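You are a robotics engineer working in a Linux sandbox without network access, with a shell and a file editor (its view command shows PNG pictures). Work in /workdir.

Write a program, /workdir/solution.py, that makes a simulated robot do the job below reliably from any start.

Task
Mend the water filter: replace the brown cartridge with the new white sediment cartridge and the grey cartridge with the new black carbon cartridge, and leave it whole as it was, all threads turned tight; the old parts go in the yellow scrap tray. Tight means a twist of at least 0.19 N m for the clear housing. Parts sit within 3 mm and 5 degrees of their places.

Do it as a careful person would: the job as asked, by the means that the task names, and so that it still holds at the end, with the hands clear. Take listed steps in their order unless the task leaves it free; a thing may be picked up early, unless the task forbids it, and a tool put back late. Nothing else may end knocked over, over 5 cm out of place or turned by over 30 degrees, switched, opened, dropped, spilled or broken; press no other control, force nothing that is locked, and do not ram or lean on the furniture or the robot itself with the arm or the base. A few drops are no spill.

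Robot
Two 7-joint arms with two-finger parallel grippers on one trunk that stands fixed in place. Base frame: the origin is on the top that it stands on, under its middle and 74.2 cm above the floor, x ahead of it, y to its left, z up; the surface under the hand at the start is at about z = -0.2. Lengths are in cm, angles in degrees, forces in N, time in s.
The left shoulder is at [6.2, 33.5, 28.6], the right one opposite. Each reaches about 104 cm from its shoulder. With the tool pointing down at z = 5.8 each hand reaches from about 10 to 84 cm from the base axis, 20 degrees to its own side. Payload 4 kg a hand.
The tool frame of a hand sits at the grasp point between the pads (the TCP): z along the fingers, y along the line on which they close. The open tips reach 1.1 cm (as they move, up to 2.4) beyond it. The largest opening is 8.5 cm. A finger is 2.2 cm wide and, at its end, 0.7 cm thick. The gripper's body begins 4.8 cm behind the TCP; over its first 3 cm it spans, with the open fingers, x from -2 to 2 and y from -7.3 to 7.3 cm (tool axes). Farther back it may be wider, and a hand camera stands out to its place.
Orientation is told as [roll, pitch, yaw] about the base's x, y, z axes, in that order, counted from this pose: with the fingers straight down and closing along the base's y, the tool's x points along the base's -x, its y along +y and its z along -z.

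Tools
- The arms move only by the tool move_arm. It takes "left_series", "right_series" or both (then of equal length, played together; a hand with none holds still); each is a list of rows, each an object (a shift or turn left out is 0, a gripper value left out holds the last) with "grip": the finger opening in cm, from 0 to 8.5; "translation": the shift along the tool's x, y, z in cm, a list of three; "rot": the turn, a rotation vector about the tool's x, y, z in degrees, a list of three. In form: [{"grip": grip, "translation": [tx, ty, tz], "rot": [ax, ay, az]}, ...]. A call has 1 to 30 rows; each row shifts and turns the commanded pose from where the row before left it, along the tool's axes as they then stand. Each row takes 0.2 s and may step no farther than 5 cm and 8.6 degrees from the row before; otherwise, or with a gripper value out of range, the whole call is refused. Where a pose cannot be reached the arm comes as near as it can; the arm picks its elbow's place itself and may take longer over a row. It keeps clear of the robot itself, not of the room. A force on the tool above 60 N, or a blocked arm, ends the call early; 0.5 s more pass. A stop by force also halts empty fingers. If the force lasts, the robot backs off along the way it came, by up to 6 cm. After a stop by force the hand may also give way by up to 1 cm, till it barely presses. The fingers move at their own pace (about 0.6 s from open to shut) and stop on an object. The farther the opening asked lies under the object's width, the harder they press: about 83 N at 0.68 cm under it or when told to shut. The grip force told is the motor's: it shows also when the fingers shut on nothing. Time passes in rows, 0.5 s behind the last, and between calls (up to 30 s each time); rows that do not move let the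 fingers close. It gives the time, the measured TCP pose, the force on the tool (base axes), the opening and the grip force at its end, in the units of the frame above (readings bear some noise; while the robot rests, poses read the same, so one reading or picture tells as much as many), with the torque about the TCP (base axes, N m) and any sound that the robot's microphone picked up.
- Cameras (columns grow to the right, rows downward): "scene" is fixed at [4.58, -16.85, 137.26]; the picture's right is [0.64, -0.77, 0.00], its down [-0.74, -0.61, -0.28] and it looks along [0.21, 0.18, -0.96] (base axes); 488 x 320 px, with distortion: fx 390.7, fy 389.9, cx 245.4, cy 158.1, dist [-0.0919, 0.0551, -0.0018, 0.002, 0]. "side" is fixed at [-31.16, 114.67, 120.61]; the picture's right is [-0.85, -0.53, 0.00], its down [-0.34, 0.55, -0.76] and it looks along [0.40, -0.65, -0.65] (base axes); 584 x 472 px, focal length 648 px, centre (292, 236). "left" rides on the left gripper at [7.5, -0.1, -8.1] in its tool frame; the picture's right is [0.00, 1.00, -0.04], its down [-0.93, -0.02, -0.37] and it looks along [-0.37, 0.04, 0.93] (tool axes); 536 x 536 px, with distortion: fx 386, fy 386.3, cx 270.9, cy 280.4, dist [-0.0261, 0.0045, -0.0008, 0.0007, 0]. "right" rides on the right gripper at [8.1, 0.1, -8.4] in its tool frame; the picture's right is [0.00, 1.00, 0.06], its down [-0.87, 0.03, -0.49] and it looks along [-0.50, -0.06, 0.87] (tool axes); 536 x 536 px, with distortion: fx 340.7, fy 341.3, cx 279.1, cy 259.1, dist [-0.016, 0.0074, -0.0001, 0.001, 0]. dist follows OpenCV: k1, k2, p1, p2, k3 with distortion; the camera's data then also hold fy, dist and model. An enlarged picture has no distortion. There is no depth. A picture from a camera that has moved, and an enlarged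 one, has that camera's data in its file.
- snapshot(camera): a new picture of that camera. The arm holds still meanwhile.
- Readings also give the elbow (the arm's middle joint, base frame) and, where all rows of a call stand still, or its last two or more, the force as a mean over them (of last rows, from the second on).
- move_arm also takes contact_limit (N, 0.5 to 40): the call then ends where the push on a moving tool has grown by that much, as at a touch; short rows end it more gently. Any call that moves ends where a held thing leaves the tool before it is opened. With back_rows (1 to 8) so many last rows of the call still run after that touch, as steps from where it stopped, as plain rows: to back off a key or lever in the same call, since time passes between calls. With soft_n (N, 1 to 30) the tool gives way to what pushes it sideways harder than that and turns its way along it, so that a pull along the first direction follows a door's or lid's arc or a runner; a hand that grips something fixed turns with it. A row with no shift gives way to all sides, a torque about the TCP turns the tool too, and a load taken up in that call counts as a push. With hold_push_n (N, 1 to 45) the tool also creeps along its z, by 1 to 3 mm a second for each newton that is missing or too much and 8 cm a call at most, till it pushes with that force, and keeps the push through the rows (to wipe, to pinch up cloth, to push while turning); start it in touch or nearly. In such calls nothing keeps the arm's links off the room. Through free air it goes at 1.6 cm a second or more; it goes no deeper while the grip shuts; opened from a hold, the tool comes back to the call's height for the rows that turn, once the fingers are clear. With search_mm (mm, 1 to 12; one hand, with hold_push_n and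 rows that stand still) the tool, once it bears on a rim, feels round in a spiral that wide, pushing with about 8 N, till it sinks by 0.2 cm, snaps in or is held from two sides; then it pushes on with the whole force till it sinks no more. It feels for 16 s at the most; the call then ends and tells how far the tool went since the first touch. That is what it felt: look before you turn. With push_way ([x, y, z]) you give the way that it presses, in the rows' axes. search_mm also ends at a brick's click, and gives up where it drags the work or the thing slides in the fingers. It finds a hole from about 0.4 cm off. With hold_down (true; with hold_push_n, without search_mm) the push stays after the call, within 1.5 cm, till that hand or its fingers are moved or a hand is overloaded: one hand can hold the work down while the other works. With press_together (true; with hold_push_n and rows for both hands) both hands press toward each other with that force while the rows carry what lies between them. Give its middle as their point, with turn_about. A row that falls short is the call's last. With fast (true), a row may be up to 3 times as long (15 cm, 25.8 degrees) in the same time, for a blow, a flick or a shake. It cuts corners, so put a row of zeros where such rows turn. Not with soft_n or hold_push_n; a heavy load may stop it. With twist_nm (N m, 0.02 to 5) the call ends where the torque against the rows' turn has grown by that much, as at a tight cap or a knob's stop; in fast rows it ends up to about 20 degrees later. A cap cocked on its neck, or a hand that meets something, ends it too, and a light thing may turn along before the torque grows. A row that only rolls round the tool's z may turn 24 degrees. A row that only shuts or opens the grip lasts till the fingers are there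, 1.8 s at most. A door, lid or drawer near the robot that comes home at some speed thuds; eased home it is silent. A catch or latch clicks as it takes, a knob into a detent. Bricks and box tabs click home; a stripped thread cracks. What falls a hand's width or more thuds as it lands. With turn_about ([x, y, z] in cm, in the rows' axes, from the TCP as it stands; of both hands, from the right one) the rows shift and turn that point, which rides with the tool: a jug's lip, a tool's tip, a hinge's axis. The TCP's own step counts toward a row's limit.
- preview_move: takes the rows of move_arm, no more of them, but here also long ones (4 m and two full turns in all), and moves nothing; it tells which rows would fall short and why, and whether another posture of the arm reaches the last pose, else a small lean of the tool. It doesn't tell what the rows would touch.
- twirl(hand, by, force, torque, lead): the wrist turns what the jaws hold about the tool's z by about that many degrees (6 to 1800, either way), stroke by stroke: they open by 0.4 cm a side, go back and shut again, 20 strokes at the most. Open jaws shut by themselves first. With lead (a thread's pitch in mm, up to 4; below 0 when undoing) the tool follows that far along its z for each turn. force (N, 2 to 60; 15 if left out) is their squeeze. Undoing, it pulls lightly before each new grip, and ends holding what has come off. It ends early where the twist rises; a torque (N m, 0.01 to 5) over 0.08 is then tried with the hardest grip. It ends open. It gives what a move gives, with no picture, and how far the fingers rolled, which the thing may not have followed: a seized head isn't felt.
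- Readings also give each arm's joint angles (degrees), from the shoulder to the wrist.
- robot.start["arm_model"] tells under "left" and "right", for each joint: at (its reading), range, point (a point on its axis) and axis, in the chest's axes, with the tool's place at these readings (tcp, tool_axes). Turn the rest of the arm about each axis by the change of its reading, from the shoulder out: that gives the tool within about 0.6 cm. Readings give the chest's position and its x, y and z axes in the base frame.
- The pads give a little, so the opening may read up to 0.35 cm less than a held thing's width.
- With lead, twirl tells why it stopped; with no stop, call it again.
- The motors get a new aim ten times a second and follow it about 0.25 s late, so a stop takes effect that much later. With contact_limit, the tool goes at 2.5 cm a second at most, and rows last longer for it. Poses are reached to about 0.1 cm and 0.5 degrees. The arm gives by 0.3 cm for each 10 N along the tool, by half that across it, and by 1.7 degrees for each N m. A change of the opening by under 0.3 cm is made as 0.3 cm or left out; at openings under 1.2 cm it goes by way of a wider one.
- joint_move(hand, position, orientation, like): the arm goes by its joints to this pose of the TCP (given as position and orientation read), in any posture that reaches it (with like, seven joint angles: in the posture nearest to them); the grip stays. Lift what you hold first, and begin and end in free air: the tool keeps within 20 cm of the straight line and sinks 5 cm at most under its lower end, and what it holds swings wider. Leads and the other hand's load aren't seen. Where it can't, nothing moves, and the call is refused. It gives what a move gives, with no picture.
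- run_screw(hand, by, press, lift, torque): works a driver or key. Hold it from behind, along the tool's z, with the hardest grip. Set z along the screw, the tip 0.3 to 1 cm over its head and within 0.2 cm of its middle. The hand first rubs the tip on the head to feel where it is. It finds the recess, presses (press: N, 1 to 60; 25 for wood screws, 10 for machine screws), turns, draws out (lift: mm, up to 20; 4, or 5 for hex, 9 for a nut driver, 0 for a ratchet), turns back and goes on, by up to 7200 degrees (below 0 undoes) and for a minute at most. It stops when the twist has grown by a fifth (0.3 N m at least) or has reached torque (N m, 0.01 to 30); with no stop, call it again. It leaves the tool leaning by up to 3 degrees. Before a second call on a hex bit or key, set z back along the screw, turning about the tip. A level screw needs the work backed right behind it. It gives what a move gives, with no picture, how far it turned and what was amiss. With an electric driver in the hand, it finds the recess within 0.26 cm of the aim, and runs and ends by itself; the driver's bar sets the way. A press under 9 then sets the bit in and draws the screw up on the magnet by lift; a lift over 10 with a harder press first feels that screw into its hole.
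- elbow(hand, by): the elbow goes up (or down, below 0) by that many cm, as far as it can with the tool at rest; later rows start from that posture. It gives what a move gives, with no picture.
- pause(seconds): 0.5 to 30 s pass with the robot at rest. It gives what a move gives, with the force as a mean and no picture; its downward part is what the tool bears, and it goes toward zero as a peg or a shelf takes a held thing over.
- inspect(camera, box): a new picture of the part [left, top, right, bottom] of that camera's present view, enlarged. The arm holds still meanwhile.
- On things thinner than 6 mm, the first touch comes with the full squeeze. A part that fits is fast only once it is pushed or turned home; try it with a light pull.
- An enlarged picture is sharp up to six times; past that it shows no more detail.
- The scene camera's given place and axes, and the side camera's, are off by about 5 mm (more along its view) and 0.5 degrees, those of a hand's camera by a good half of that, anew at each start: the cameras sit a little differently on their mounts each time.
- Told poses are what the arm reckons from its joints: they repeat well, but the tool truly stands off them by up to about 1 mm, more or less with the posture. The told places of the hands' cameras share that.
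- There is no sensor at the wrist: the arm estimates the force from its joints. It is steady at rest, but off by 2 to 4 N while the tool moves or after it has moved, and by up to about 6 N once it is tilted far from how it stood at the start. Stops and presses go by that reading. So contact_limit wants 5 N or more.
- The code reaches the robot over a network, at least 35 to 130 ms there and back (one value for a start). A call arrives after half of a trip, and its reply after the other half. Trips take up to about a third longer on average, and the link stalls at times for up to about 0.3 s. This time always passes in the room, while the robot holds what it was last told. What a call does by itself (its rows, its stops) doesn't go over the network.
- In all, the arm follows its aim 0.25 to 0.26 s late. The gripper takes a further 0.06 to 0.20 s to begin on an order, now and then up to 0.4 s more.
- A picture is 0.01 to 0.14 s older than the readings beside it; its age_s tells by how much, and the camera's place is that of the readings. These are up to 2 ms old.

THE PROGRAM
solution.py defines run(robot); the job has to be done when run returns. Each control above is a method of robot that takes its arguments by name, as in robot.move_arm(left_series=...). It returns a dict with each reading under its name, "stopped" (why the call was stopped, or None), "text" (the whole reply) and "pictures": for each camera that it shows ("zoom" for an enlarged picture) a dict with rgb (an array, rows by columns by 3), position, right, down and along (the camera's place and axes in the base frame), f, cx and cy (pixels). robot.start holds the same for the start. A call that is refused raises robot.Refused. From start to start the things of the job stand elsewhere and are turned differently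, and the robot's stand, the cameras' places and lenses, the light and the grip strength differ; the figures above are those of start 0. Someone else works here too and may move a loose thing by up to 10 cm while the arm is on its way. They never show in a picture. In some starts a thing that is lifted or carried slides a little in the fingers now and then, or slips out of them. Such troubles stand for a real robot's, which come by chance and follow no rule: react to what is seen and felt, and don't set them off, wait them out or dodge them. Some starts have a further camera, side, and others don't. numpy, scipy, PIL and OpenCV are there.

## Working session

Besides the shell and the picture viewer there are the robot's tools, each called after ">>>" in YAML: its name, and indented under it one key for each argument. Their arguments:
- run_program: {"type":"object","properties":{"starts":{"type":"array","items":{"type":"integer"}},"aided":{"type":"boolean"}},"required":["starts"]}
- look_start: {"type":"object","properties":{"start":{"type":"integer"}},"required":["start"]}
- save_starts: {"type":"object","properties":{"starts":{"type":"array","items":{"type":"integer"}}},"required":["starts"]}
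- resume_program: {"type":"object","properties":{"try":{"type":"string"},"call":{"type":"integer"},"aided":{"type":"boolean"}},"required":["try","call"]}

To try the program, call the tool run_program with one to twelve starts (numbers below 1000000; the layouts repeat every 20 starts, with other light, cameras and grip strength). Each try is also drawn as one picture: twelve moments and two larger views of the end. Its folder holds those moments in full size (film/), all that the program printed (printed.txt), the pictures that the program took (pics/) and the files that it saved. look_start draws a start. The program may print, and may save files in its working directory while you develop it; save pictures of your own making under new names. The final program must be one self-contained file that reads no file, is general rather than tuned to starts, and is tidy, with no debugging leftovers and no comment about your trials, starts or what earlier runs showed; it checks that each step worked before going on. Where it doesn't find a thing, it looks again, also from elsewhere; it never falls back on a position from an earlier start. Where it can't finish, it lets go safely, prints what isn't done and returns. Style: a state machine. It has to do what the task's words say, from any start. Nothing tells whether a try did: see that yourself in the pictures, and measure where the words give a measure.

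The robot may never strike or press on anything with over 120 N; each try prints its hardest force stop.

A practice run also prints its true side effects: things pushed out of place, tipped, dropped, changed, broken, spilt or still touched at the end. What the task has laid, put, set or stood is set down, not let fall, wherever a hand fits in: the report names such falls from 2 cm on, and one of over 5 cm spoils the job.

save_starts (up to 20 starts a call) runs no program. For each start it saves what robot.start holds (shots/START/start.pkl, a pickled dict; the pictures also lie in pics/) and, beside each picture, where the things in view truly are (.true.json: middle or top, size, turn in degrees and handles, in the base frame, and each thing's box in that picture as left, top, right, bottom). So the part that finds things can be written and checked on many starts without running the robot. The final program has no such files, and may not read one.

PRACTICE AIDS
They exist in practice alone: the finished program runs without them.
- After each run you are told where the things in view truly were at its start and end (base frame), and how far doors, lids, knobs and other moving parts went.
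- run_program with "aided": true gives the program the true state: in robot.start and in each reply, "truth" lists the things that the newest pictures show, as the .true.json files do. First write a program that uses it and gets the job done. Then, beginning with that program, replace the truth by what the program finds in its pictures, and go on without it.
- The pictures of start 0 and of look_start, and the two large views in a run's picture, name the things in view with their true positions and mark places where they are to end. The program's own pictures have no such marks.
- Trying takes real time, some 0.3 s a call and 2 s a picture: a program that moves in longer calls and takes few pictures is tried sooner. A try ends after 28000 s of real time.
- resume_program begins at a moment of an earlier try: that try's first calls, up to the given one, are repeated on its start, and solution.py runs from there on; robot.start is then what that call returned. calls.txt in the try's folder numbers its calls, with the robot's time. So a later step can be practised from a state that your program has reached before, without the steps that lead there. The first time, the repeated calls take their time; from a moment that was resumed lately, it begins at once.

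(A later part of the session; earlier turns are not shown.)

```bash
cd /workdir && cat src/e_bench.py src/f_plan.py
```

```text
# ---------------------------------------------------------------- what is where

class Place(Enum):
    LOST = auto()
    LOOSE = auto()
    HELD = auto()
    SEATED = auto()
    SCRAPPED = auto()


@dataclass(eq=False)
class Part:
    kind: Kind
    seat: "Seat"
    place: Place
    shape: Cylinder = None


class Seat:
    """One of the filter's two seats, with the parts that belong to it."""

    def __init__(self, side, old, new):
        self.side = side
        self.housing, self.cap, self.old = (Part(kind, self, Place.SEATED) for kind in (HOUSING, CAP, old))
        self.new = Part(new, self, Place.LOST)
        self.parts = [self.housing, self.cap, self.old, self.new]
        self.tight = False


class Bench:
    """All that is known of the things on the bench."""

    def __init__(self):
        self.seats = [Seat(-1, BROWN, WHITE), Seat(1, GREY, BLACK)]
        self.parts = [part for seat in self.seats for part in seat.parts]
        self.deck = None        # pose of the base's top between the seats, with x toward the spout
        self.scale = 1.0
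        self.tray = None
        self.fixtures = []
        self.spots = None       # points of the board and the table with clear, flat ground round them

    @property
    def board(self):
        return self.deck.position[2] - BASE_SIZE[2] * self.scale

    @property
    def table(self):
        return self.board - BOARD_THICKNESS

    @property
    def ceiling(self):
        """The height over which things are carried."""
        return self.deck.position[2] + HOUSING.height * self.scale + 2.5

    def socket(self, seat, deck=None):
        deck = deck or self.deck
        return deck.position + deck.axes[:, 0] * seat.side * SEAT_SPACING / 2 * self.scale

    def ring(self, seat, deck=None):
        return standing(self.socket(seat, deck), RING_RADIUS * self.scale, RING_HEIGHT * self.scale)

    def post(self, seat):
        return standing(self.socket(seat), POST_RADIUS * self.scale, POST_HEIGHT * self.scale)

    def upright(self, kind, foot):
        return standing(foot, kind.radius * self.scale, kind.height * self.scale)

    def home(self, part, deck=None):
        """A part's shape when it is in its place on the filter."""
        return self.upright(part.kind, self.socket(part.seat, deck) + UP * part.kind.seat_level * self.scale)

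    def set_deck(self, deck):
        self.deck = deck
        for part in self.parts:
            if part.place is Place.SEATED:
                part.shape = self.home(part)

    def filter_shapes(self):
        deck, scale = self.deck, self.scale
        return [Box(deck.position - UP * BASE_SIZE[2] * scale / 2, deck.axes, BASE_SIZE * scale),
                Box(deck.position + deck.axes @ SPOUT_CENTRE * scale, deck.axes, SPOUT_SIZE * scale)]

    def tray_walls(self):
        if self.tray is None:
            return []
        tray = self.tray
        return [Box(tray.centre + tray.axes[:, index] * side * (tray.size[index] / 2 - 0.3), tray.axes,
                    np.where(np.arange(3) == index, 0.6, tray.size)) for index in (0, 1) for side in (-1, 1)]

    def things(self, without=()):
        """The shapes of all that stands on the bench, but for the given parts."""
        parts = [part.shape for part in self.parts if part.place not in (Place.LOST, Place.HELD) and part not in without]
        posts = [self.post(seat) for seat in self.seats if not set(seat.parts) <= set(without)]
        return parts + posts + self.filter_shapes() + self.tray_walls() + self.fixtures

    def ground(self, level=None):
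        return Box(UP * ((self.board if level is None else level) - 50), np.eye(3), (999, 999, 100))


# ---------------------------------------------------------------- planning and moving

BLOCKED = 1000.0    # a cost from which on a pose cannot be used
STEEPEST_LEAN = 70


def crowding(balls, obstacles, margin=2.5):
    """For each pose of a stack of balls, a cost that grows as they come near the obstacles."""
    gaps = np.array([(shape.distance(balls.centres) - balls.radii).min(-1) for shape in obstacles])
    return (np.maximum(margin - gaps, 0) ** 2).sum(0) + BLOCKED * (gaps.min(0) < 0)


def open_width(shape):
    return min(2 * shape.radius + 2.4, WIDE_OPEN)


def grasps(part, lean, skew=0):
    """All poses that hold a part across its axis near one end, the tool leaning against that axis.

    With a skew they are turned about the vertical; a lying part then swivels into the closing fingers.
    """
    shape = part.shape
    if shape.upright:
        frames = tool_axes(np.arange(0, 360, 12))
    else:
        level = unit(np.cross(UP, shape.axis))
        ends = (1, -1) if part.kind.reversible else (1,)
        frames = np.array([np.column_stack([np.cross(y, z), y, z])
                           for z in np.outer(ends, -shape.axis) for y in (level, -level)])
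    behind = shape.radius - 1.15
    corner = behind * np.cos(np.radians(lean)) + 1.1 * abs(np.sin(np.radians(lean)))
    pivot = shape.centre - frames[..., 2] * (shape.height / 2 - part.kind.bite + corner)
    axes = turn(UP, skew) @ frames @ turn(ACROSS, lean)
    return Pose(pivot - axes[..., 2] * (fingertip(2 * shape.radius) - behind), axes)


def in_hand(part, pose):
    """A part's shape in the tool frame once the fingers have closed on it and centred it."""
    load = part.shape.into(pose)
    axis = unit(load.axis * [1, 0, 1])
    if part.kind.reversible and axis @ (load.centre - UP * fingertip(2 * load.radius) / 2) > 0:
        axis = -axis
    return replace(load, centre=load.centre * [1, 0, 1], axis=axis)


def standing_lean(load):
    """The lean of the tool at which a held part stands upright."""
    return float(np.degrees(np.arctan2(load.axis[0], -load.axis[2])))


def placements(load, feet):
    """Poses that stand a held part on each of these points, or lay it there if it cannot be stood up."""
    lean = standing_lean(load)
    if abs(lean) > STEEPEST_LEAN:
        lean -= 90 * np.sign(lean)
    axes = tool_axes(np.arange(0, 360, 15), lean)
    centres = np.asarray(feet) + UP * replace(load, axis=axes[0] @ load.axis).rise
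    return Pose((centres[:, None] - axes @ load.centre).reshape(-1, 3), np.tile(axes, (len(centres), 1, 1)))


class Pilot:
    """Chooses poses that the arms can take without touching anything, and brings them there."""

    def __init__(self, bench, arms):
        self.bench, self.arms = bench, arms
        self.holder = None      # the arm that is holding the filter down

    def other(self, arm):
        return self.arms[arm is self.arms[0]]

    def obstacles(self, without=(), ground=None):
        if self.bench.deck is None:
            return [self.bench.ground(LEAFLET_HEIGHT)]
        return self.bench.things(without) + [self.bench.ground(ground)]

    def rest_pose(self, arm):
        """A pose beside the arm's own shoulder, out of the other arm's way."""
        bearings = arm.sign * np.array([55, 30, 5, -20])
        poses = Pose(at_height(arm.shoulder, 37) + 24 * turn(UP, bearings)[..., 0], tool_axes(bearings + 180))
        costs = crowding(arm.balls(arm.solve(poses), WIDE_OPEN), self.bench.fixtures + [self.bench.ground(0)], 6)
        return poses[int(np.argmin(costs))]

    def parked_body(self, arm):
        """The room that an arm takes up while the other one works."""
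        return arm.body if arm is self.holder else arm.balls(arm.solve(self.rest_pose(arm)), WIDE_OPEN)

    def column_costs(self, arm, poses, opening, foot_level, obstacles):
        """The cost of each pose and of the way straight up from it, until a foot at that level clears all."""
        rise = max(self.bench.ceiling - foot_level, 3)
        column = np.array([arm.solve(poses.raised(rise * share)) for share in (0, 0.2, 0.45, 0.7, 1)])
        costs = BLOCKED * ~arm.reaches(column).all(0)
        for joints in column:
            free = costs < BLOCKED
            if free.any():
                costs[free] = np.maximum(costs[free], crowding(arm.balls(joints[free], opening), obstacles))
        return costs + (np.ptp(column[..., 4:], axis=0).max(-1) / 50) ** 3 + (column[0, :, 6] / 150) ** 4

    def best_placement(self, arm, load, feet, foot_costs, without=()):
        poses = placements(load, feet)
        level = min(foot[2] for foot in feet)
        obstacles = self.obstacles(without, min(level, self.bench.board)) + [self.parked_body(self.other(arm))]
        costs = self.column_costs(arm, poses, 2 * load.radius + 1.5, level, obstacles)
        costs += np.repeat(foot_costs, len(costs) // len(feet))
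        return costs.min(), poses[int(np.argmin(costs))]

    def best_grasp(self, part, arms, leans, targets, without=()):
        """The arm and the grasp with which to bring a part to one of the points that `targets(arm)` lists."""
        best = (BLOCKED, None, None)
        level = part.shape.centre[2] - part.shape.rise
        beside = part.seat.parts if part.place is Place.SEATED else [part]
        for arm in arms:
            obstacles = self.obstacles(beside, min(level, self.bench.board)) + [self.parked_body(self.other(arm))]
            feet, foot_costs = targets(arm)
            for lean, skew in product(leans if len(feet) else (), (0,) if part.shape.upright else (0, 14, -14)):
                poses = grasps(part, lean, skew)
                costs = self.column_costs(arm, poses, open_width(part.shape), level, obstacles) + 0.4 * abs(skew)
                costs += 0.3 * abs(lean) if part.shape.upright else 60 * (abs(lean) > STEEPEST_LEAN)
                costs += 0.1 * level_distance(arm.shoulder, part.shape.centre)
                if costs.min() < best[0]:
                    pose = poses[int(np.argmin(costs))]
                    cost = costs.min() + self.best_placement(arm, in_hand(part, pose), feet, foot_costs,
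                                                             [part, *without])[0]
                    best = min(best, (cost, arm, pose), key=lambda option: option[0])
        return best[1:]

    def parking_spots(self, arm, part, keep_free):
        """Free points of the bench within the arm's reach, and how unwelcome each is."""
        bench = self.bench
        spots = bench.spots[np.linalg.norm((bench.spots - arm.shoulder)[:, :2], axis=1) < 62]
        margins = [(shape, 5) for shape in bench.filter_shapes()] + [(shape, 9) for shape in bench.fixtures]
        margins += [(bench.tray, 6), (keep_free, 3)] + [(bench.home(seat.housing), 8) for seat in bench.seats]
        margins += [(other.shape, 8 if other.shape.axis[2] > 0.9 else 20) for other in bench.parts
                    if other is not part and other.place is Place.LOOSE]
        costs = 0.2 * np.linalg.norm(spots - bench.socket(part.seat), axis=1) + 3 * (spots[:, 2] < bench.board - 0.5)
        for shape, margin in margins:
            gap = np.minimum(shape.distance(spots + UP * 1.5), shape.distance(spots + UP * 14)) - part.shape.radius
            costs += 0.4 * np.maximum(margin - gap, 0) ** 2 + BLOCKED * (gap < 1.5)
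        chosen = []
        for index in np.argsort(costs):
            if costs[index] < BLOCKED and all(level_distance(spots[index], spots[other]) > 3 for other in chosen):
                chosen.append(index)
            if len(chosen) == 20:
                break
        return spots[chosen], costs[chosen]

    def tray_spots(self, part):
        """Points on the tray's floor, the corners first so that room is left for more."""
        bench, tray = self.bench, self.bench.tray
        room = np.array(tray.size[:2]) / 2 - part.shape.radius - 1.8
        offsets = np.array([(x, y) for x in (-1, 0, 1) for y in (-1, 0, 1)])
        floor = np.full((len(offsets), 1), TRAY_FLOOR - tray.size[2] / 2)
        spots = Pose(tray.centre, tray.axes).carry(np.hstack([offsets * room, floor]))
        others = [other.shape for other in bench.parts if other is not part and other.place in (Place.LOOSE, Place.SCRAPPED)]
        costs = 3.0 * (offsets == 0).sum(1)
        if others:
            costs += crowding(Balls(spots[:, None] + UP * 1.5, part.shape.radius + 0.6), others, 4)
        return spots, costs

    def stroke(self, arm, seat, holder_body):
        """The cost of turning a housing with this arm, and the pose in the middle of the best stroke."""
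        poses = grasps(replace(seat.housing, shape=self.bench.home(seat.housing)), 0)
        obstacles = self.obstacles(seat.parts) + [holder_body]
        costs = self.column_costs(arm, poses, 2 * HOUSING.radius * self.bench.scale + 1.5,
                                  self.bench.deck.position[2], obstacles)
        half = round(STROKE / 2 / 360 * len(costs))
        worst = np.max([np.roll(costs, shift) for shift in range(-half, half + 1)], 0)
        return worst.min(), poses[int(np.argmin(worst))]

    def best_brace(self, arm):
        """The cost and the pose with which this arm's shut fingers best press on the deck between the seats."""
        bench = self.bench
        options = []
        for side, skew, tilt, roll in product((-1, 1), range(-45, 46, 15), (35, 42, 50), (-110, -90, -70, 70, 90, 110)):
            axes = tool_axes(bearing(side * bench.deck.axes[:, 1]) + skew, tilt) @ turn(UP, roll)
            point = bench.deck.position + side * 2.6 * bench.scale * bench.deck.axes[:, 1]
            options.append(Pose(point + UP * 0.6 - axes[:, 2] * fingertip(0), axes))
        poses = Pose.stack(options)
        housings = [bench.home(seat.housing) for seat in bench.seats]
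        costs = self.column_costs(arm, poses.raised(1.0), 0, bench.deck.position[2], self.obstacles() + housings)
        best = (BLOCKED, None)
        for index in np.argsort(costs)[:12]:
            if costs[index] < best[0]:
                body = arm.balls(arm.solve(poses[index]), 0)
                cost = costs[index] + sum(self.stroke(self.other(arm), seat, body)[0] for seat in bench.seats)
                best = min(best, (cost, poses[index]), key=lambda option: option[0])
        return best

    def aloft(self, arm, pose):
        """The pose, raised until the fingers and their load are over everything on the bench."""
        lowest = pose.position[2] - 2.5
        if arm.load is not None:
            load = arm.load.out_of(pose)
            lowest = min(lowest, load.centre[2] - load.rise)
        return pose.raised(max(self.bench.ceiling - lowest, 0)) if self.bench.deck else pose

    def rise(self, arm):
        goal = self.aloft(arm, arm.pose)
        if goal.position[2] > arm.pose.position[2] + 0.5 and arm.move(goal):
            raise Setback("the hand was stopped on its way up")

    def travel(self, arm, goal):
        """Bring a hand to a pose over the bench, by the simplest route on which nothing is in the way."""
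        self.rise(arm)
        obstacles = self.obstacles() + [self.other(arm).body]
        rest = self.rest_pose(arm)
        best = (np.inf, None)
        for lift, detour in product((0, 7, 14), ([], [rest])):
            stops = ([arm.pose.raised(lift), *detour, goal.raised(lift)] if lift else detour) + [goal]
            route = [arm.joints] + [joints for joints in arm.solve(Pose.stack(stops)) if arm.reaches(joints)]
            samples = np.concatenate([np.linspace(a, b, 20)[1:] for a, b in zip(route, route[1:])])
            cost = crowding(arm.balls(samples, arm.opening, arm.load), obstacles, 2).max() + len(route) + lift / 10
            best = min(best, (cost, route), key=lambda option: option[0])
        cost, route = best
        if cost > max(BLOCKED, crowding(arm.balls(arm.joints, arm.opening, arm.load), obstacles, 2) + 8):
            raise Setback("there is no clear way for the arm")
        for start, end in zip(route, route[1:]):
            for joints in np.linspace(start, end, 2 + int(abs(end[0] - start[0]) // 75))[1:]:
                arm.swing(arm.chain(joints)[2])

    def rest(self, arm):
        if arm is self.holder:
            self.holder = None
        goal = self.rest_pose(arm)
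        if np.linalg.norm(arm.pose.position - goal.position) > 3:
            self.travel(arm, goal)

    def make_room(self, arm):
        """Free an arm for work: it stops holding the filter, and the other one, if idle, gets out of its way."""
        if arm is self.holder:
            self.holder = None
            self.rise(arm)
        if self.other(arm) is not self.holder:
            self.rest(self.other(arm))
```

```bash
cd /workdir && cat src/g_eyes.py src/h_job.py
```

```text
# ---------------------------------------------------------------- looking

class Eyes:
    """Takes pictures and keeps the bench's record true to them."""

    def __init__(self, link, bench, pilot):
        self.link, self.bench, self.pilot = link, bench, pilot
        self.sweeps = 0

    def view(self, arm):
        view = View(self.link.picture(arm.side), arm.mount)
        view.hide_fingers(arm.pose, arm.opening)
        view.hide_balls(self.pilot.other(arm).body)
        return view

    def view_past_load(self, arm):
        return self.view(arm).without([arm.held] if arm.part else [], 0.4)

    def overview(self):
        view = View(self.link.picture("scene"))
        for arm in self.pilot.arms:
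            view.hide_balls(arm.body)
        return view

    def sweep(self):
        """Pictures all round from both hands, high over the bench; each sweep is made from elsewhere."""
        ahead, aside = ((31, 18), (41, 22), (26, 26))[self.sweeps % 3]
        self.sweeps += 1
        pilot, views = self.pilot, []
        for arm in sorted(pilot.arms, key=lambda arm: abs(arm.pose.position[1])):
            poses = [Pose(np.array([ahead, aside * arm.sign, 37.0]), tool_axes(yaw * arm.sign)) for yaw in (20, 110, 200, 290)]
            for pose in poses[::1 if arm.joints[6] > 0 else -1]:
                pilot.travel(arm, pose)
                views.append(self.view(arm))
        return views

    def look_at(self, target, count, arms=None):
        """Pictures of a point from several sides, by whichever of these arms gets at it best."""
        pilot = self.pilot
        leans = np.repeat([0, 20, -20, 40, -40], 18)
        axes = tool_axes(np.tile(np.arange(0, 360, 20), 5), leans)
        distance = (target[2] - self.bench.ceiling - 4) / axes[:, 2, 2]
        poses = Pose(target - axes[..., 2] * distance[:, None], axes)
        options = []
        for arm in arms or pilot.arms:
            joints = arm.solve(poses)
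            obstacles = pilot.obstacles() + [pilot.parked_body(pilot.other(arm))]
            costs = crowding(arm.balls(joints, WIDE_OPEN), obstacles) + BLOCKED * ~arm.reaches(joints) + 0.1 * np.abs(leans)
            options.append((np.sort(costs)[:12].mean() + level_distance(arm.pose.position, target) / 20, arm, joints, costs))
        _, arm, joints, costs = min(options, key=lambda option: option[0])
        pilot.make_room(arm)
        pilot.rise(arm)
        arm.grip(WIDE_OPEN)
        cameras, views = poses.carry([(8, 0, -8)])[:, 0], []
        while len(views) < count and costs.min() < BLOCKED:
            best = int(np.argmin(costs + np.abs(joints - arm.joints).max(1) / 40))
            pilot.travel(arm, poses[best])
            views.append(self.view(arm))
            costs = costs + 2 * np.maximum(13 - np.linalg.norm(cameras - cameras[best], axis=1), 0)
        if not views:
            raise Setback("no camera can be brought near enough")
        return views

    def approach(self, arm, pose):
        """Bring the hand to a pose over its work; returns a picture from the way there and one from the pose."""
        pilot = self.pilot
        high = pilot.aloft(arm, pose)
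        angles = np.array([-120, -100, -70, -40, 0, 40, 70, 100, 120])
        turned = Pose.stack([high.turned(turn(UP, angle), high.position) for angle in angles])
        joints = arm.solve(turned)
        costs = crowding(arm.balls(joints, arm.opening, arm.load), pilot.obstacles() + [pilot.other(arm).body])
        costs += BLOCKED * (~arm.reaches(joints) | (np.abs(joints[:, 6] - arm.solve(high)[6]) > 170))
        costs += np.abs(np.abs(angles) - 110) / 10 + np.abs(joints[:, 6] - arm.joints[6]) / 100
        pilot.travel(arm, turned[int(np.argmin(costs))])
        first = self.view_past_load(arm)
        pilot.travel(arm, high)
        if high.position[2] > pose.position[2] + 0.3 and arm.feel(pose):
            raise Setback("the hand touched something on its way down")
        return [first, self.view_past_load(arm)]

    def survey(self):
        """Find the filter, calibrate the hands' cameras on it, and find all else round it."""
        bench, pilot = self.bench, self.pilot
        bench.deck = None
        bench.fixtures = [standing(MAST_FOOT, 5.5, 40)] + [standing(at_height(arm.shoulder, 0), 6, 18) for arm in pilot.arms]
        views = self.sweep()
        caps = find_seated_caps(views)
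        if caps is None:
            raise Setback("the filter is not in sight")
        self.place_filter(caps, views)
        leaflet = find_leaflet(views, bench.table, bench.deck, [arm.shoulder for arm in pilot.arms])
        if leaflet is None and self.sweeps < 3:
            raise Setback("the leaflet is not in sight")
        bench.fixtures += leaflet or []
        near = []
        for arm in pilot.arms:
            near += self.look_at((caps[0].centre + caps[1].centre) / 2, 5, [arm])
        caps, support = fit_seated_caps(near + views, caps, [arm.mount for arm in pilot.arms])
        if support < 0.5:
            raise Setback("the filter is not clearly seen")
        self.place_filter(caps, near + views)
        views.append(self.overview())
        bench.tray = find_tray(views, bench.board, bench.deck.position, 50)
        if bench.tray is None:
            raise Setback("the scrap tray is not in sight")
        for seat in bench.seats:
            self.search(seat.new, views)
        things = [part.shape for part in bench.parts] + bench.filter_shapes() + [bench.tray] + (leaflet or [])[:1]
        spots = find_clear_ground([view.without(things) for view in views + near], bench.deck, bench.board)
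        bench.spots = spots[leaflet[1].distance(spots) > LEAFLET_DEPTH - 3] if leaflet else spots

    def place_filter(self, caps, views):
        """Set the filter's pose from its two caps; the browner cartridge tells which end is which."""
        bench = self.bench
        first, second = sorted((cap.centre for cap in caps),
                               key=lambda centre: -colour_share(views, "brown", centre - np.outer(range(3, 8), UP))[0].mean())
        bench.scale = level_distance(first, second) / SEAT_SPACING
        depth = (CAP.seat_level + CAP.height / 2) * bench.scale
        bench.set_deck(Pose((first + second) / 2 - UP * depth, turn(UP, bearing(second - first))))


# ---------------------------------------------------------------- the job

class State(Enum):
    SURVEY = auto()
    DECIDE = auto()
    FIND = auto()
    STAND = auto()
    UNSCREW = auto()
    UNCAP = auto()
    SCRAP = auto()
    FIT = auto()
    TIGHTEN = auto()
    CHECK = auto()
    RECOVER = auto()
    GIVE_UP = auto()
    FINISH = auto()
    DONE = auto()


class Job:
    """The state machine. Each step works on one part and hands back to DECIDE, which picks the next."""

    TRIES_PER_STEP = 7

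    def __init__(self, robot):
        link = Link(robot)
        self.bench = Bench()
        self.arms = [Arm(link, "left"), Arm(link, "right")]
        self.pilot = Pilot(self.bench, self.arms)
        self.eyes = Eyes(link, self.bench, self.pilot)
        self.fitter = None          # the arm that turns the housings while the other holds the filter
        self.brace_room = None      # the room that the holding arm needs
        self.part = None
        self.checked = False
        self.tries = Counter()

    def run(self):
        state = State.SURVEY
        while state is not State.DONE:
            state = self.step(state)

    def step(self, state):
        if state not in (State.DECIDE, State.GIVE_UP):
            self.tries[state, self.part] += 1
            if self.tries[state, self.part] > self.TRIES_PER_STEP * (3 if state is State.RECOVER else 1):
                return State.GIVE_UP
        try:
            return getattr(self, state.name.lower())() or State.DECIDE
        except Setback as setback:
            print(f"{state.name}: {setback}")
            return State.RECOVER

    # States

    def survey(self):
        self.eyes.survey()
        options = [(*self.pilot.best_brace(self.pilot.other(arm)), arm) for arm in self.arms]
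        _, pose, fitter = min(options, key=lambda option: option[0])
        if pose is None:
            raise Setback("neither hand can hold the filter down")
        holder = self.pilot.other(fitter)
        self.fitter, self.brace_room = fitter, holder.balls(holder.solve(pose), 0)

    def open_steps(self):
        """What is still to do, in order, as pairs of a state and its part."""
        seats, seated = self.bench.seats, Place.SEATED
        steps = [(State.FIND, part) for part in self.bench.parts if part.place is Place.LOST]
        steps += [(State.STAND, part) for part in self.bench.parts if part.place is Place.LOOSE and part.shape.axis[2] < 0.9]
        steps += [(State.UNSCREW, seat.housing) for seat in seats
                  if seat.housing.place is seated and not (seat.new.place is seat.cap.place is seated)]
        steps += [(State.UNCAP, seat.cap) for seat in seats if seat.cap.place is seated and seat.new.place is not seated]
        for seat in seats:
            steps += [(State.SCRAP, seat.old)] * (seat.old.place is not Place.SCRAPPED)
            steps += [(State.FIT, seat.new)] * (seat.new.place is not seated)
        steps += [(State.FIT, seat.cap) for seat in seats if seat.cap.place is not seated]
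        steps += [(State.FIT, seat.housing) for seat in seats if seat.housing.place is not seated]
        return steps + [(State.TIGHTEN, seat.housing) for seat in seats if not seat.tight]

    def decide(self):
        if self.fitter is None:
            return State.SURVEY
        steps = self.open_steps()
        self.checked = self.checked and not steps
        state, self.part = steps[0] if steps else (State.FINISH if self.checked else State.CHECK, None)
        if self.pilot.holder and state not in (State.UNSCREW, State.UNCAP, State.TIGHTEN):
            self.pilot.rest(self.fitter)
            self.pilot.make_room(self.pilot.holder)
        return state

    def find(self):
        self.eyes.search(self.part)

    def stand(self):
        """Stand a part upright where the fitting arm can take it from above."""
        part = self.part
        leans = (0, 45, -45, 35, -35, 25, -25, 60, -60, 90, -90, 120, -120)
        arm, grasp = self.pilot.best_grasp(part, self.arms, leans, self.parking(part))
        if arm is None:
            raise Setback(f"no hand can get at the {part.kind.name}")
        self.take(arm, part, grasp)
        self.park(arm)

    def unscrew(self):
        arm, housing = self.fitter, self.part
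        self.take(arm, housing, self.start_of_stroke(housing, -1))
        for strokes in range(1, 10):
            if arm.roll(-STROKE, 12, THREAD_PITCH, twist_nm=1.6):
                raise Setback("the housing does not turn")
            if strokes >= 6:
                start = arm.pose
                if not arm.feel(start.raised(1.2), 0.1):
                    break
                arm.move(start)
            self.change_grip(arm, STROKE)
        else:
            raise Setback("the housing does not come off its thread")
        housing.place, housing.seat.tight = Place.HELD, False
        self.park(arm)

    def uncap(self):
        arm, cap = self.fitter, self.part
        self.hold_filter()
        _, grasp = self.pilot.best_grasp(cap, [arm], (0,), self.parking(cap))
        if grasp is None:
            raise Setback("the hand cannot get at the cap")
        self.take(arm, cap, grasp)
        if arm.move(arm.pose.raised(3), 0.15, contact_limit=40):
            raise Setback("the cap does not come off")
        cap.place = Place.HELD
        self.park(arm)

    def scrap(self):
        part = self.part
        arm, grasp = self.pilot.best_grasp(part, self.arms, (0, 20, -20, 40, -40), lambda _: self.pilot.tray_spots(part))
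        if arm is None and part.place is Place.LOOSE:
            return State.STAND
        if arm is None:
            raise Setback(f"no hand can bring the {part.kind.name} to the tray")
        self.take(arm, part, grasp)
        if arm.feel(arm.pose.raised(2), 0.25):
            raise Setback(f"the {part.kind.name} is stuck")
        part.place = Place.HELD
        for _ in range(3):
            pose = self.placement(arm, self.pilot.tray_spots(part))
            if not self.eyes.track_tray(self.eyes.approach(arm, self.pilot.aloft(arm, pose))):
                break
        self.set_down(arm, self.placement(arm, self.pilot.tray_spots(part)), Place.SCRAPPED)
        return State.DECIDE

    def fit(self):
        """Put a new cartridge, a cap or a housing on its seat."""
        part = self.part
        arms = [self.fitter] if part.kind is HOUSING else self.arms
        arm, grasp = self.pilot.best_grasp(part, arms, (0,), lambda _: self.seat_spot(part), part.seat.parts)
        if arm is None:
            return State.STAND
        self.take(arm, part, grasp)
        self.lower_onto_seat(arm, part)
        self.let_go(arm, Place.SEATED)
        return State.DECIDE

    def tighten(self):
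        arm, housing = self.fitter, self.part
        self.take(arm, housing, self.start_of_stroke(housing, 1))
        sealed = False
        for _ in range(12):
            start = arm.pose
            sealed = sealed or bool(arm.roll(STROKE, 5, THREAD_PITCH, twist_nm=SEAL_TWIST))
            rolled = angle_between(start.axes[:, 0], arm.pose.axes[:, 0])
            if sealed and rolled < STROKE - 5 and arm.roll(STROKE - rolled, 1.5, THREAD_PITCH, twist_nm=TIGHT_TWIST):
                break
            self.change_grip(arm, -angle_between(start.axes[:, 0], arm.pose.axes[:, 0]))
        else:
            raise Setback("the housing does not get tight")
        twist = arm.reading("wrist_torque")[2]
        self.open_fingers(arm, Place.SEATED)
        twist -= arm.reading("wrist_torque")[2]
        self.pilot.rise(arm)
        if twist < SEAL_TWIST:
            raise Setback("the housing stopped without being tight")
        housing.seat.tight = True

    def check(self):
        self.eyes.check_result()
        self.checked = True

    def recover(self):
        """Get the hands empty and up, whatever went wrong."""
        for arm in self.arms:
            if arm.part and arm.part.place is Place.SEATED:
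                self.let_go(arm, Place.SEATED)
            elif arm.part:
                self.park(arm)
            elif arm is not self.pilot.holder:
                self.pilot.rise(arm)

    def give_up(self):
        for arm in sorted(self.arms, key=lambda arm: arm is self.pilot.holder):
            try:
                if arm.part:
                    arm.feel(arm.pose.raised(self.bench.table - 1 - arm.held.centre[2] + arm.held.rise))
                    self.let_go(arm, Place.LOOSE)
                self.pilot.rest(arm)
            except Setback as setback:
                print(f"GIVE_UP: {setback}")
        steps = [f"{state.name.lower()} the {part.kind.name}" for state, part in self.open_steps()]
        print("Not done: " + (", ".join(steps) or "the last check"))
        return State.DONE

    def finish(self):
        for arm in self.arms:
            self.pilot.rest(arm)
        print("The filter has its new cartridges and is closed tight; the old ones are in the tray.")
        return State.DONE

    # Handling

    def parking(self, part):
        return lambda _: self.pilot.parking_spots(self.fitter, part, self.brace_room)

    def seat_spot(self, part):
        return [self.bench.home(part).foot], [0.0]

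    def placement(self, arm, spots, without=()):
        feet, costs = spots
        cost, pose = self.pilot.best_placement(arm, arm.load, feet, costs, without) if len(feet) else (BLOCKED, None)
        if cost >= BLOCKED:
            raise Setback(f"there is no room to put the {arm.part.kind.name} down")
        return pose

    def hold_filter(self):
        """Press the loose filter onto the board with the hand that is not fitting."""
        pilot = self.pilot
        arm = pilot.other(self.fitter)
        if pilot.holder is arm and arm.reading("contact_force")[2] > BRACE_FORCE / 2:
            return
        pilot.make_room(arm)
        self.eyes.track_filter(self.eyes.look_at(self.bench.deck.position + UP * 5, 2, [arm]))
        _, pose = pilot.best_brace(arm)
        if pose is None:
            raise Setback("there is no room to hold the filter down")
        arm.grip(0)
        pilot.travel(arm, pilot.aloft(arm, pose))
        if arm.feel(pose.raised(1.2)):
            raise Setback("the holding hand touched something over the deck")
        # The arm yields twice as much along the tool as across it; this way makes the force vertical.
        way = unit(-pose.axes[2] * [1, 1, 2])
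        arm.press(BRACE_FORCE, 16, push_way=way.tolist(), hold_down=True)
        if np.linalg.norm(arm.pose.position - pose.position) > 1.5 or arm.reading("contact_force")[2] < BRACE_FORCE / 2:
            raise Setback("the holding hand does not bear on the deck")
        pilot.holder, self.brace_room = arm, arm.body

    def start_of_stroke(self, housing, way):
        self.hold_filter()
        cost, middle = self.pilot.stroke(self.fitter, housing.seat, self.pilot.holder.body)
        if cost >= BLOCKED:
            raise Setback("there is no room to turn the housing")
        return middle.turned(turn(UP, way * STROKE / 2), middle.position)

    def take(self, arm, part, grasp):
        """Go to a part, see where exactly it is by now, and close the fingers on it."""
        self.pilot.make_room(arm)
        planned = part.shape
        arm.grip(open_width(planned))
        clear = planned.centre[2] + planned.rise + 4.5 - grasp.position[2]
        views = self.eyes.approach(arm, grasp.raised(clear))
        if part.place is Place.SEATED:
            self.eyes.track_filter(views)
        else:
            self.eyes.track(part, views)
        shift = part.shape.centre - planned.centre
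        if np.linalg.norm(shift) > 1.5 or angle_between(planned.axis, part.shape.axis) > 12:
            raise Setback(f"the {part.kind.name} has moved")
        swivel = 0 if planned.upright else bearing(part.shape.axis) - bearing(planned.axis)
        grasp = grasp.turned(turn(UP, swivel), planned.centre).shifted(shift)
        arm.glide(grasp.raised(clear - 0.7))
        if arm.feel(grasp) and arm.pose.position[2] > grasp.position[2] + 0.5:
            raise Setback(f"the fingers touched something on their way round the {part.kind.name}")
        self.close_fingers(arm, part)
        if part.place is not Place.SEATED:
            part.place = Place.HELD

    def close_fingers(self, arm, part):
        width = 2 * part.shape.radius
        arm.grip(width - part.kind.squeeze)
        if not arm.squeezing or abs(arm.opening - width) > 0.55:
            arm.grip(open_width(part.shape))
            if part.place is not Place.SEATED:
                part.place = Place.LOST
            raise Setback(f"the fingers did not get the {part.kind.name}")
        arm.part, arm.load = part, in_hand(part, arm.pose)

    def open_fingers(self, arm, place):
        part = arm.give_up_part(place)
        if place is Place.SEATED:
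            part.shape = self.bench.home(part)
        arm.grip(2 * part.shape.radius + 1.5)
        return part

    def let_go(self, arm, place):
        self.open_fingers(arm, place)
        self.pilot.rise(arm)

    def change_grip(self, arm, degrees):
        """Let go of a housing, turn the wrist back and take hold again."""
        housing = self.open_fingers(arm, Place.SEATED)
        arm.roll(degrees, 20)
        pose = arm.pose
        arm.glide(Pose(at_height(housing.shape.centre, pose.position[2]), tool_axes(bearing(-pose.axes[:, 0]))))
        self.close_fingers(arm, housing)

    def park(self, arm):
        self.pilot.rise(arm)
        self.set_down(arm, self.placement(arm, self.parking(arm.part)(arm)), Place.LOOSE)

    def set_down(self, arm, pose, place):
        """Carry the held part to where this pose would put it, and lower it until it stands."""
        target = arm.load.out_of(pose)
        if level_distance(arm.pose.position, pose.position) > 0.3 or angle_between(arm.pose.axes[:, 0], pose.axes[:, 0]) > 3:
            self.pilot.travel(arm, self.pilot.aloft(arm, pose))
        if arm.feel(pose.raised(5)):
            raise Setback("something is in the way of setting the part down")
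        self.eyes.track_load(arm)
        pose = aligned(arm, target)
        if arm.feel(pose.raised(1.3)):
            raise Setback("something is in the way of setting the part down")
        if not arm.feel(pose.raised(-2), 0.15):
            raise Setback("the part found nothing to stand on")
        self.let_go(arm, place)

    def lower_onto_seat(self, arm, part):
        bench = self.bench
        tallest = (CAP.seat_level + CAP.height) if part.kind is HOUSING else POST_HEIGHT
        entry = (tallest - part.kind.seat_level) * bench.scale
        self.pilot.rise(arm)
        pose = self.placement(arm, self.seat_spot(part), part.seat.parts)
        planned = bench.socket(part.seat)
        self.eyes.track_filter(self.eyes.approach(arm, pose.raised(entry + 3)))
        if level_distance(planned, bench.socket(part.seat)) > 2:
            raise Setback("the filter has moved")
        self.eyes.track_load(arm)
        pose = aligned(arm, bench.home(part))
        arm.glide(pose.raised(entry + 1.2))
        rest = {HOUSING: 1.3, CAP: 0.8}.get(part.kind, 0.5)
        for _ in range(3):
            for height, step in ((entry - 0.8, 0.15), (min(1.6, entry - 0.9), 0.5), (-1.2, 0.15)):
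                if arm.pose.position[2] > pose.position[2] + height and arm.feel(pose.raised(height), step):
                    break
            if arm.pose.position[2] < pose.position[2] + rest:
                break
            arm.press(8, search_mm=4)
            pose = pose.shifted(at_height(arm.pose.position - pose.position, 0))
        else:
            raise Setback(f"the {part.kind.name} does not go down onto its seat")
        if part.kind is CAP and not any(arm.press(force) for force in (22, 33, 44)):
            raise Setback("the cap did not snap home")


def aligned(arm, target):
    """The pose nearest to the present one that puts the held part at the target."""
    held = arm.held
    tilt = Rotation.from_rotvec(np.cross(held.axis, target.axis)).as_matrix()
    return arm.pose.turned(tilt, held.centre).shifted(target.centre - held.centre)


def run(robot):
    Job(robot).run()
```

```bash
cd /workdir && cat src/z_debug.py; echo ------; cat extra.py; echo -----; cat quick.py; echo ------; cat dev.py; echo -----; cat vd.py; cat lg.sh; cat hist.py
```

```text
# ================================================================ DEBUG TAIL (development only)
import pickle, time, traceback
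np.set_printoptions(precision=2, suppress=True, linewidth=200)
LOG = open('log.txt', 'w'); REC = []; DBG = {'n': 0, 'truth': None, 'job': None}
def log(*a):
    print(*a, file=LOG); LOG.flush()
def T(name):
    t = DBG['truth']
    if isinstance(t, dict): t = t['things']
    return [x for x in t or [] if x['name'] == name]
_call = Link.call
def call(self, control, **k):
    try: r = _call(self, control, **k)
    except Setback as e:
        log('REFUSED', control, k, e); raise
    DBG['n'] += 1
    if control == 'snapshot':
        if 'truth' in r: DBG['truth'] = r['truth']
        DBG['pic'] = DBG['n']; DBG['cam'] = k['camera']
        log(DBG['n'], 'snapshot', k['camera']); return r
    h = k.get('hand') or ('left' if 'left_series' in k else 'right')
    ex = [l for l in r['text'].split('\n') if not l.startswith(('left_', 'right_', 'chest', 't:', 'stopped')) and 'joints allow' not in l]
    log(DBG['n'], f"t{r['t']:.0f}", control[:5], h[0], len(k.get(h + '_series', [])), {a[:9]: v for a, v in k.items() if a in ('contact_limit', 'hold_push_n', 'twist_nm', 'search_mm')} or '',
        r[h + '_position'], r[h + '_orientation'], 'F', r[h + '_contact_force'], 'Tz', r[h + '_wrist_torque'][2], 'w', r[h + '_width'], 'g', round(r[h + '_grip_force']),
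        'j3', round(r[h + '_joint angles'][2]), 'j7', round(r[h + '_joint angles'][6]), r['stopped'] or '', ex or '')
    return r
Link.call = call
_vinit = View.__init__
def vinit(self, *a):
    _vinit(self, *a)
    self.meta = dict(n=DBG['pic'], cam=DBG['cam'], truth=DBG['truth'],
                     reading={k: v for k, v in DBG['job'].eyes.link.readings.items() if k.startswith(('left_', 'right_'))})
    DBG.setdefault('views', []).append(self.meta)
View.__init__ = vinit
def state():
    j = DBG['job']; b = j.bench
    d = lambda s: None if s is None else dict(s.__dict__)
    return dict(parts=[(p.place.name, d(p.shape)) for p in b.parts], deck=d(b.deck), scale=b.scale, tray=d(b.tray), fixtures=[d(f) for f in b.fixtures], spots=b.spots,
                mounts={a.side: a.mount.copy() for a in j.arms}, loads={a.side: (b.parts.index(a.part), d(a.load)) for a in j.arms if a.part})
def record(what, views, **k):
    REC.append(dict(what=what, views=[v.meta for v in views], state=state(), **k))
def true_shape(part, near=None):
    c = T(part.kind.name)
    if not c: return None
    b = DBG['job'].bench
    if near is None and part.shape is not None: near = part.shape.centre
    if part.place is Place.LOST:
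        twins = [p.shape.centre for p in b.parts if p is not part and p.kind is part.kind]
        c = [t for t in c if all(np.linalg.norm(t['centre'] - x) > 2 for x in twins)]
        if not c: return None
    t = c[0] if near is None else min(c, key=lambda t: np.linalg.norm(t['centre'] - near))
    axis = UP if t['tilt'] < 45 else -UP if t['tilt'] > 135 else heading(t['yaw'] + 90)
    s = Cylinder(np.array(t['centre'], float), axis, part.kind.radius * b.scale, part.kind.height * b.scale); s.tilt = t['tilt']
    return s
def true_deck():
    t = T('water filter base')
    if not t or 'base' not in DBG: return None
    axes = turn(UP, t[0]['yaw'] + DBG['base'][1])
    return Pose(t[0]['centre'] + axes @ DBG['base'][0], axes)
def wrap(name):
    real = getattr(Eyes, name, None)
    def outer(f):
        setattr(Eyes, name, lambda self, *a: f(self, (lambda: real(self, *a)) if real and name not in USE_TRUTH else None, *a))
    return outer
@wrap('track_filter')
def _(self, real, views):
    record('filter', views); d = true_deck(); b = self.bench; old = b.deck
    if real: real()
    elif d:
        seated = [(p, true_shape(p)) for p in b.parts if p.place is Place.SEATED and p.kind is not HOUSING]
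        err = [s.centre - b.home(p, d).centre for p, s in seated if s]
        b.set_deck(d.shifted(np.mean(err, 0) * [1, 1, 0]) if err else d)
    log('  SEE filter moved', b.deck.position - old.position, 'ERR', d and [b.socket(s) - b.socket(s, d) for s in b.seats])
@wrap('track')
def _(self, real, part, views):
    record('track', views, part=self.bench.parts.index(part)); s = true_shape(part); old = part.shape
    log('  TRUE', part.kind.name, s and (s.centre, s.tilt, 'off', s.centre - old.centre))
    if real: real()
    elif s:
        if s.axis @ old.axis < -0.5 and not s.upright: s.axis = -s.axis
        part.shape = s
    log('  SEE', part.kind.name, 'moved', part.shape.centre - old.centre, 'ERR', s and part.shape.centre - s.centre)
@wrap('track_load')
def _(self, real, arm):
    before = state(); old = arm.load
    if real:
        try: real()
        finally: REC.append(dict(what='load', views=DBG['views'][-1:], state=before))
    else: record('load', [self.view(arm)])
    s = true_shape(arm.part, arm.held.centre)
    log('  SEE load', arm.part.kind.name, 'moved', arm.load.centre - old.centre, round(angle_between(arm.load.axis, old.axis), 1), 'ERR', s and arm.load.centre - s.into(arm.pose).centre, 'tilt', s and s.tilt)
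    if not real and s: arm.load = replace(arm.load, centre=s.into(arm.pose).centre * [1, 0, 1])
@wrap('track_tray')
def _(self, real, views):
    record('tray', views); t = T('yellow scrap tray'); b = self.bench; old = b.tray
    if real: moved = real()
    else:
        if t: b.tray = Box(np.array(t[0]['centre']), turn(UP, t[0]['yaw']), np.array(t[0]['size']))
        moved = level_distance(old.centre, b.tray.centre) > 2
    log('  SEE tray moved', b.tray.centre - old.centre, 'ERR', t and (b.tray.centre - t[0]['centre'], np.array(b.tray.size), t[0]['size']))
    return moved
@wrap('search')
def _(self, real, part, views=None):
    record('search', views or [], part=self.bench.parts.index(part))
    if real: real()
    else:
        if part.shape is not None:
            record('lost', self.look_at(at_height(part.shape.centre, self.bench.board), 3), part=self.bench.parts.index(part))
        for cam in ('scene', 'side', 'left', 'right'):
            s = true_shape(part)
            if s: break
            self.link.picture(cam)
        if not s: raise Setback('not in truth')
        part.shape, part.place = s, Place.LOOSE
    s = true_shape(part)
    log('  SEE search', part.kind.name, part.shape.centre, part.shape.axis, 'TRUE', s and (s.centre, s.tilt))
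@wrap('check_result')
def _(self, real):
    n = len(DBG['views']); before = state()
    try:
        if real: real()
        else: self.look_at(self.bench.deck.position + UP * 5, 2); self.look_at(self.bench.tray.centre, 2)
    finally: REC.append(dict(what='check', views=DBG['views'][n:], state=before))
_step = Job.step
def step(self, st):
    if st is not State.DECIDE: log('==', st.name, self.part and (self.part.kind.name, self.part.seat.side), 'fitter', self.fitter and self.fitter.side, 'real', round(time.time() - DBG['t0']), 'cpu', round(time.process_time()))
    return _step(self, st)
Job.step = step
_sinit = Setback.__init__
def sinit(self, *a):
    _sinit(self, *a); log('SETBACK', *a)
Setback.__init__ = sinit
def run(robot):
    DBG['t0'] = time.time(); DBG['truth'] = robot.start.get('truth'); DBG['truth0'] = DBG['truth']
    if DBG['truth'] and T('water filter base') and T('brown cartridge') and T('grey cartridge'):
        p, q = (np.array(T(n)[0]['centre']) for n in ('brown cartridge', 'grey cartridge')); t = T('water filter base')[0]
        deck = at_height((p + q) / 2, p[2] - 4.4 * level_distance(p, q) / 10.2)
        DBG['base'] = ((deck - t['centre']) @ turn(UP, bearing(q - p)), bearing(q - p) - t['yaw'])
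    DBG['job'] = job = Job(robot)
    try: job.run()
    except Exception: log(traceback.format_exc()); print(traceback.format_exc()[-900:])
    finally:
        pickle.dump(dict(rec=REC, views=DBG.get('views'), truth0=DBG['truth0'], end=state()), open('rec.pkl', 'wb'))
        print('real', round(time.time() - DBG['t0']), 'calls', DBG['n'])
------
def quick_survey(self):
    """truth instead of the survey"""
    b, pilot = self.bench, self.pilot
    p, q = (np.array(T(n)[0]['centre']) for n in ('brown cartridge', 'grey cartridge'))
    b.scale = level_distance(p, q) / 10.2; b.set_deck(true_deck())
    t = T('yellow scrap tray')[0]; b.tray = Box(np.array(t['centre']), turn(UP, t['yaw']), np.array(t['size']))
    for s in b.seats: s.new.shape = true_shape(s.new); s.new.place = Place.LOOSE
    t = T('water filter leaflet')[0]; A = turn(UP, t['yaw'] + 90); foot = at_height(t['centre'], b.table) - A[:, 0] * 9.65; sh = A @ turn(ACROSS, 27)
    b.fixtures = [standing(MAST_FOOT, 5.5, 40), Box(foot + A @ [6.75, 0, 13.25] + sh[:, 0], sh, (3, 43, 31)), Box(foot + A[:, 0] * 41, A, (40, 300, 300))]
    t = T('grey board')[0]; g = grid(at_height(b.deck.position, b.board), 30, 1.5)
    b.spots = g[Box(at_height(t['centre'], b.board), turn(UP, t['yaw']), (t['size'][0], t['size'][1], 99)).distance(g) < -4.5]
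    for a in pilot.arms: pilot.rest(a)
Eyes.survey = quick_survey
def jrun(self):
    b, P = self.bench, self.pilot
    self.survey(); arm = self.fitter; H = P.other(arm); mode = round(b.deck.position[1])
    def tru(tag):
        self.eyes.link.picture('scene'); self.eyes.link.picture(arm.side); s = true_shape(h, b.home(h).centre); d = true_deck()
        t = min(T('clear housing'), key=lambda t: np.linalg.norm(t['centre'] - s.centre))
        log('   TRU', tag, s.centre - b.home(h, d).centre, t['yaw'], s.tilt, 'deck', d.position); return d
    h = b.seats[0].housing
    if mode > 0:
        for a in (arm,):
            az = bearing(b.socket(b.seats[0]) - a.shoulder)
            for j7, step in ((0, 20), (0, 8), (-75, 12), (75, 12)):
                log('ROLL', j7, step)
                P.travel(a, Pose(b.socket(b.seats[0]) + UP * 20, tool_axes(az + 180 - a.sign * j7 - 72)))
                for i in range(2): a.roll(-144, step); log(a.reading('elbow')); a.roll(144, step); log(a.reading('elbow'))
                a.act('elbow', hand=a.side, by=30); log(a.reading('elbow'))
            P.rest(a)
        _, pose = P.best_brace(H); H.grip(0); P.travel(H, P.aloft(H, pose))
        for k, opt in ((1, {}), (0.6, {}), (0.3, {}), (1, {'soft_n': 2})):
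            log('HOLD', k, opt); H.glide(pose.raised(1.0))
            H.press(30, 12, push_way=unit(-pose.axes[2] * [1, 1, k]).tolist(), hold_down=True, **opt); H.play([{}]) if 0 else None
            r = self.eyes.link.call('pause', seconds=3); log(H.reading('contact_force'), H.pose.position)
        return
    self.take(arm, h, self.start_of_stroke(h, -1))
    for i in range(6):
        arm.roll(-STROKE, 24, THREAD_PITCH)
        if i < 5: self.change_grip(arm, STROKE)
    tru('off'); arm.move(arm.pose.raised(3)); P.make_room(H) if 0 else None
    self.eyes.track_load(arm)
    for off, how in ((0.0, 'press'), (0.2, 'press'), (0.35, 'press'), (0.2, 'turn'), (0.35, 'search')):
        b.set_deck(tru('up')); self.eyes.track_load(arm); log('TRY', off, how)
        pose = aligned(arm, b.home(h)).shifted([off, 0, 0]); arm.glide(pose.raised(1.8)); arm.feel(pose.raised(-1), 0.15); tru('touch')
        if how == 'press': arm.press(10, 4)
        if how == 'search': arm.press(8, 4, search_mm=4)
        if how == 'turn': arm.roll(40, 8, hold_push_n=8); tru('fwd'); arm.roll(-50, 8, hold_push_n=8)
        tru(how); self.open_fingers(arm, Place.SEATED); tru('open'); self.close_fingers(arm, h)
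        if arm.feel(arm.pose.raised(2), 0.2): arm.roll(-40, 8); arm.feel(arm.pose.raised(2), 0.2); arm.roll(40, 8)
Job.run = jrun
-----
def quick_survey(self):
    """truth instead of the survey"""
    b, pilot = self.bench, self.pilot
    p, q = (np.array(T(n)[0]['centre']) for n in ('brown cartridge', 'grey cartridge'))
    b.scale = level_distance(p, q) / 10.2; b.set_deck(true_deck())
    t = T('yellow scrap tray')[0]; b.tray = Box(np.array(t['centre']), turn(UP, t['yaw']), np.array(t['size']))
    for s in b.seats: s.new.shape = true_shape(s.new); s.new.place = Place.LOOSE
    t = T('water filter leaflet')[0]; A = turn(UP, t['yaw'] + 90); foot = at_height(t['centre'], b.table) - A[:, 0] * 9.65; sh = A @ turn(ACROSS, 27)
    b.fixtures = [standing(MAST_FOOT, 5.5, 40), Box(foot + A @ [6.75, 0, 13.25] + sh[:, 0], sh, (3, 43, 31)), Box(foot + A[:, 0] * 41, A, (40, 300, 300))]
    t = T('grey board')[0]; g = grid(at_height(b.deck.position, b.board), 30, 1.5)
    b.spots = g[Box(at_height(t['centre'], b.board), turn(UP, t['yaw']), (t['size'][0], t['size'][1], 99)).distance(g) < -4.5]
    for a in pilot.arms: pilot.rest(a)
Eyes.survey = quick_survey
------
import glob,pickle,time,sys
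import numpy as np
np.set_printoptions(precision=2,suppress=True,linewidth=200)
for f in sorted(glob.glob('/workdir/src/[a-y]_*.py')): exec(compile(open(f).read(),f,'exec'))
from vd import mont
def tt(T,name):
    if isinstance(T,dict): T=T['things']
    return [t for t in T if t['name']==name]
def mk(c,p,r,mounts):
    v=View(p,mounts.get(c))
    if c in('left','right'):
        R=Rotation.from_euler('xyz',r[c+'_orientation'],degrees=True).as_matrix()@FINGERS_DOWN
        v.pose=Pose(np.array(r[c+'_position']),R); v.hide_fingers(v.pose,r[c+'_width'])
    return v
def img(v): return np.clip((v.rgb-8)*(0.6+0.4*v.shown[...,None])+np.array([40,0,0])*(1-v.shown[...,None]),0,255).astype(np.uint8)
def crop(v,curves,pad=25,size=400,base=None):
    P=[v.project(c) for c in curves]; A=np.concatenate(P); c=(A.min(0)+A.max(0))/2; h=np.ptp(A,axis=0).max()/2+pad; k=size/2/h
    M=np.array([[k,0,size/2-k*c[0]],[0,k,size/2-k*c[1]]]); I=cv2.warpAffine(img(v) if base is None else base,M,(size,size),flags=cv2.INTER_CUBIC)
    for p,col in zip(P,[(255,0,0),(0,255,0),(255,255,0),(255,0,255)]*3):
        for q in p: cv2.circle(I,tuple(np.round(M@[*q,1]).astype(int).tolist()),1,col,-1)
    return I
def why(J,arm,poses,opening,obst,rises=(0,),top=3):
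    for r in rises:
        q=arm.solve(poses.raised(r)); B=arm.balls(q,opening)
        G=np.array([(s.distance(B.centres)-B.radii) for s in obst]); m=G.min((0,2))-10*~arm.reaches(q)
        for i in np.argsort(-m)[:top]:
            o,k=np.unravel_index(np.argmin(G[:,i]),G[:,i].shape)
            print('   ',arm.side,'rise',r,q[i].round(),arm.reaches(q[i]),'gap %.2f'%G[o,i,k],type(obst[o]).__name__,getattr(obst[o],'centre',''),'ball',k)
-----
import pickle,sys,glob,cv2,numpy as np
def mont(I,n=5,W=1500,out='view/a.png'):
    J=[]
    for i in I:
        k=536/max(i.shape[:2]); i=cv2.resize(i,None,fx=k,fy=k,interpolation=cv2.INTER_LINEAR)
        if i.ndim==2: i=np.dstack([i]*3)
        c=np.zeros((536,536,3),np.uint8); c[:i.shape[0],:i.shape[1]]=i[:536,:536]; J.append(c)
    while len(J)%n: J.append(J[0]*0)
    M=np.vstack([np.hstack(J[i:i+n]) for i in range(0,len(J),n)])
    k=min(1,W/M.shape[1]); cv2.imwrite(out,cv2.resize(M,None,fx=k,fy=k,interpolation=cv2.INTER_AREA)[:,:,::-1])
if __name__=='__main__':
    D=pickle.load(open(glob.glob('runs/'+sys.argv[1]+'/data.pkl')[0],'rb'))
    mont([p['rgb'] for k in sys.argv[2:] for c,p,r in D[k]],4,1400)
#!/bin/bash
# lg.sh RUN from to  (call numbers)
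awk -v a=$2 -v b=$3 '{ if ($1+0>0) n=$1+0; if (n>=a && n<=b && $2!="snapshot") print }' /workdir/runs/$1/log.txt | sed "s/array//g;s/  */ /g;s/, / /g;s/move_ //;s/'//g;s/{contact_l: 6.0}/CL/;s/; the commanded pose is now the measured one//;s/stopped ([a-z]* hand)/STOP/" | cut -c1-${4:-210}
import pickle,sys,numpy as np
D=pickle.load(open(f'runs/{sys.argv[1]}/rec.pkl','rb')); last=None
for v in D['views']:
    if not int(sys.argv[3])<=v['n']<=int(sys.argv[4]): continue
    T=v['truth']; T=T['things'] if isinstance(T,dict) else T
    s=[(t['centre'],t['yaw'],t['tilt']) for t in T if sys.argv[2] in t['name']]
    if s!=last: print(v['n'],s)
    last=s
```

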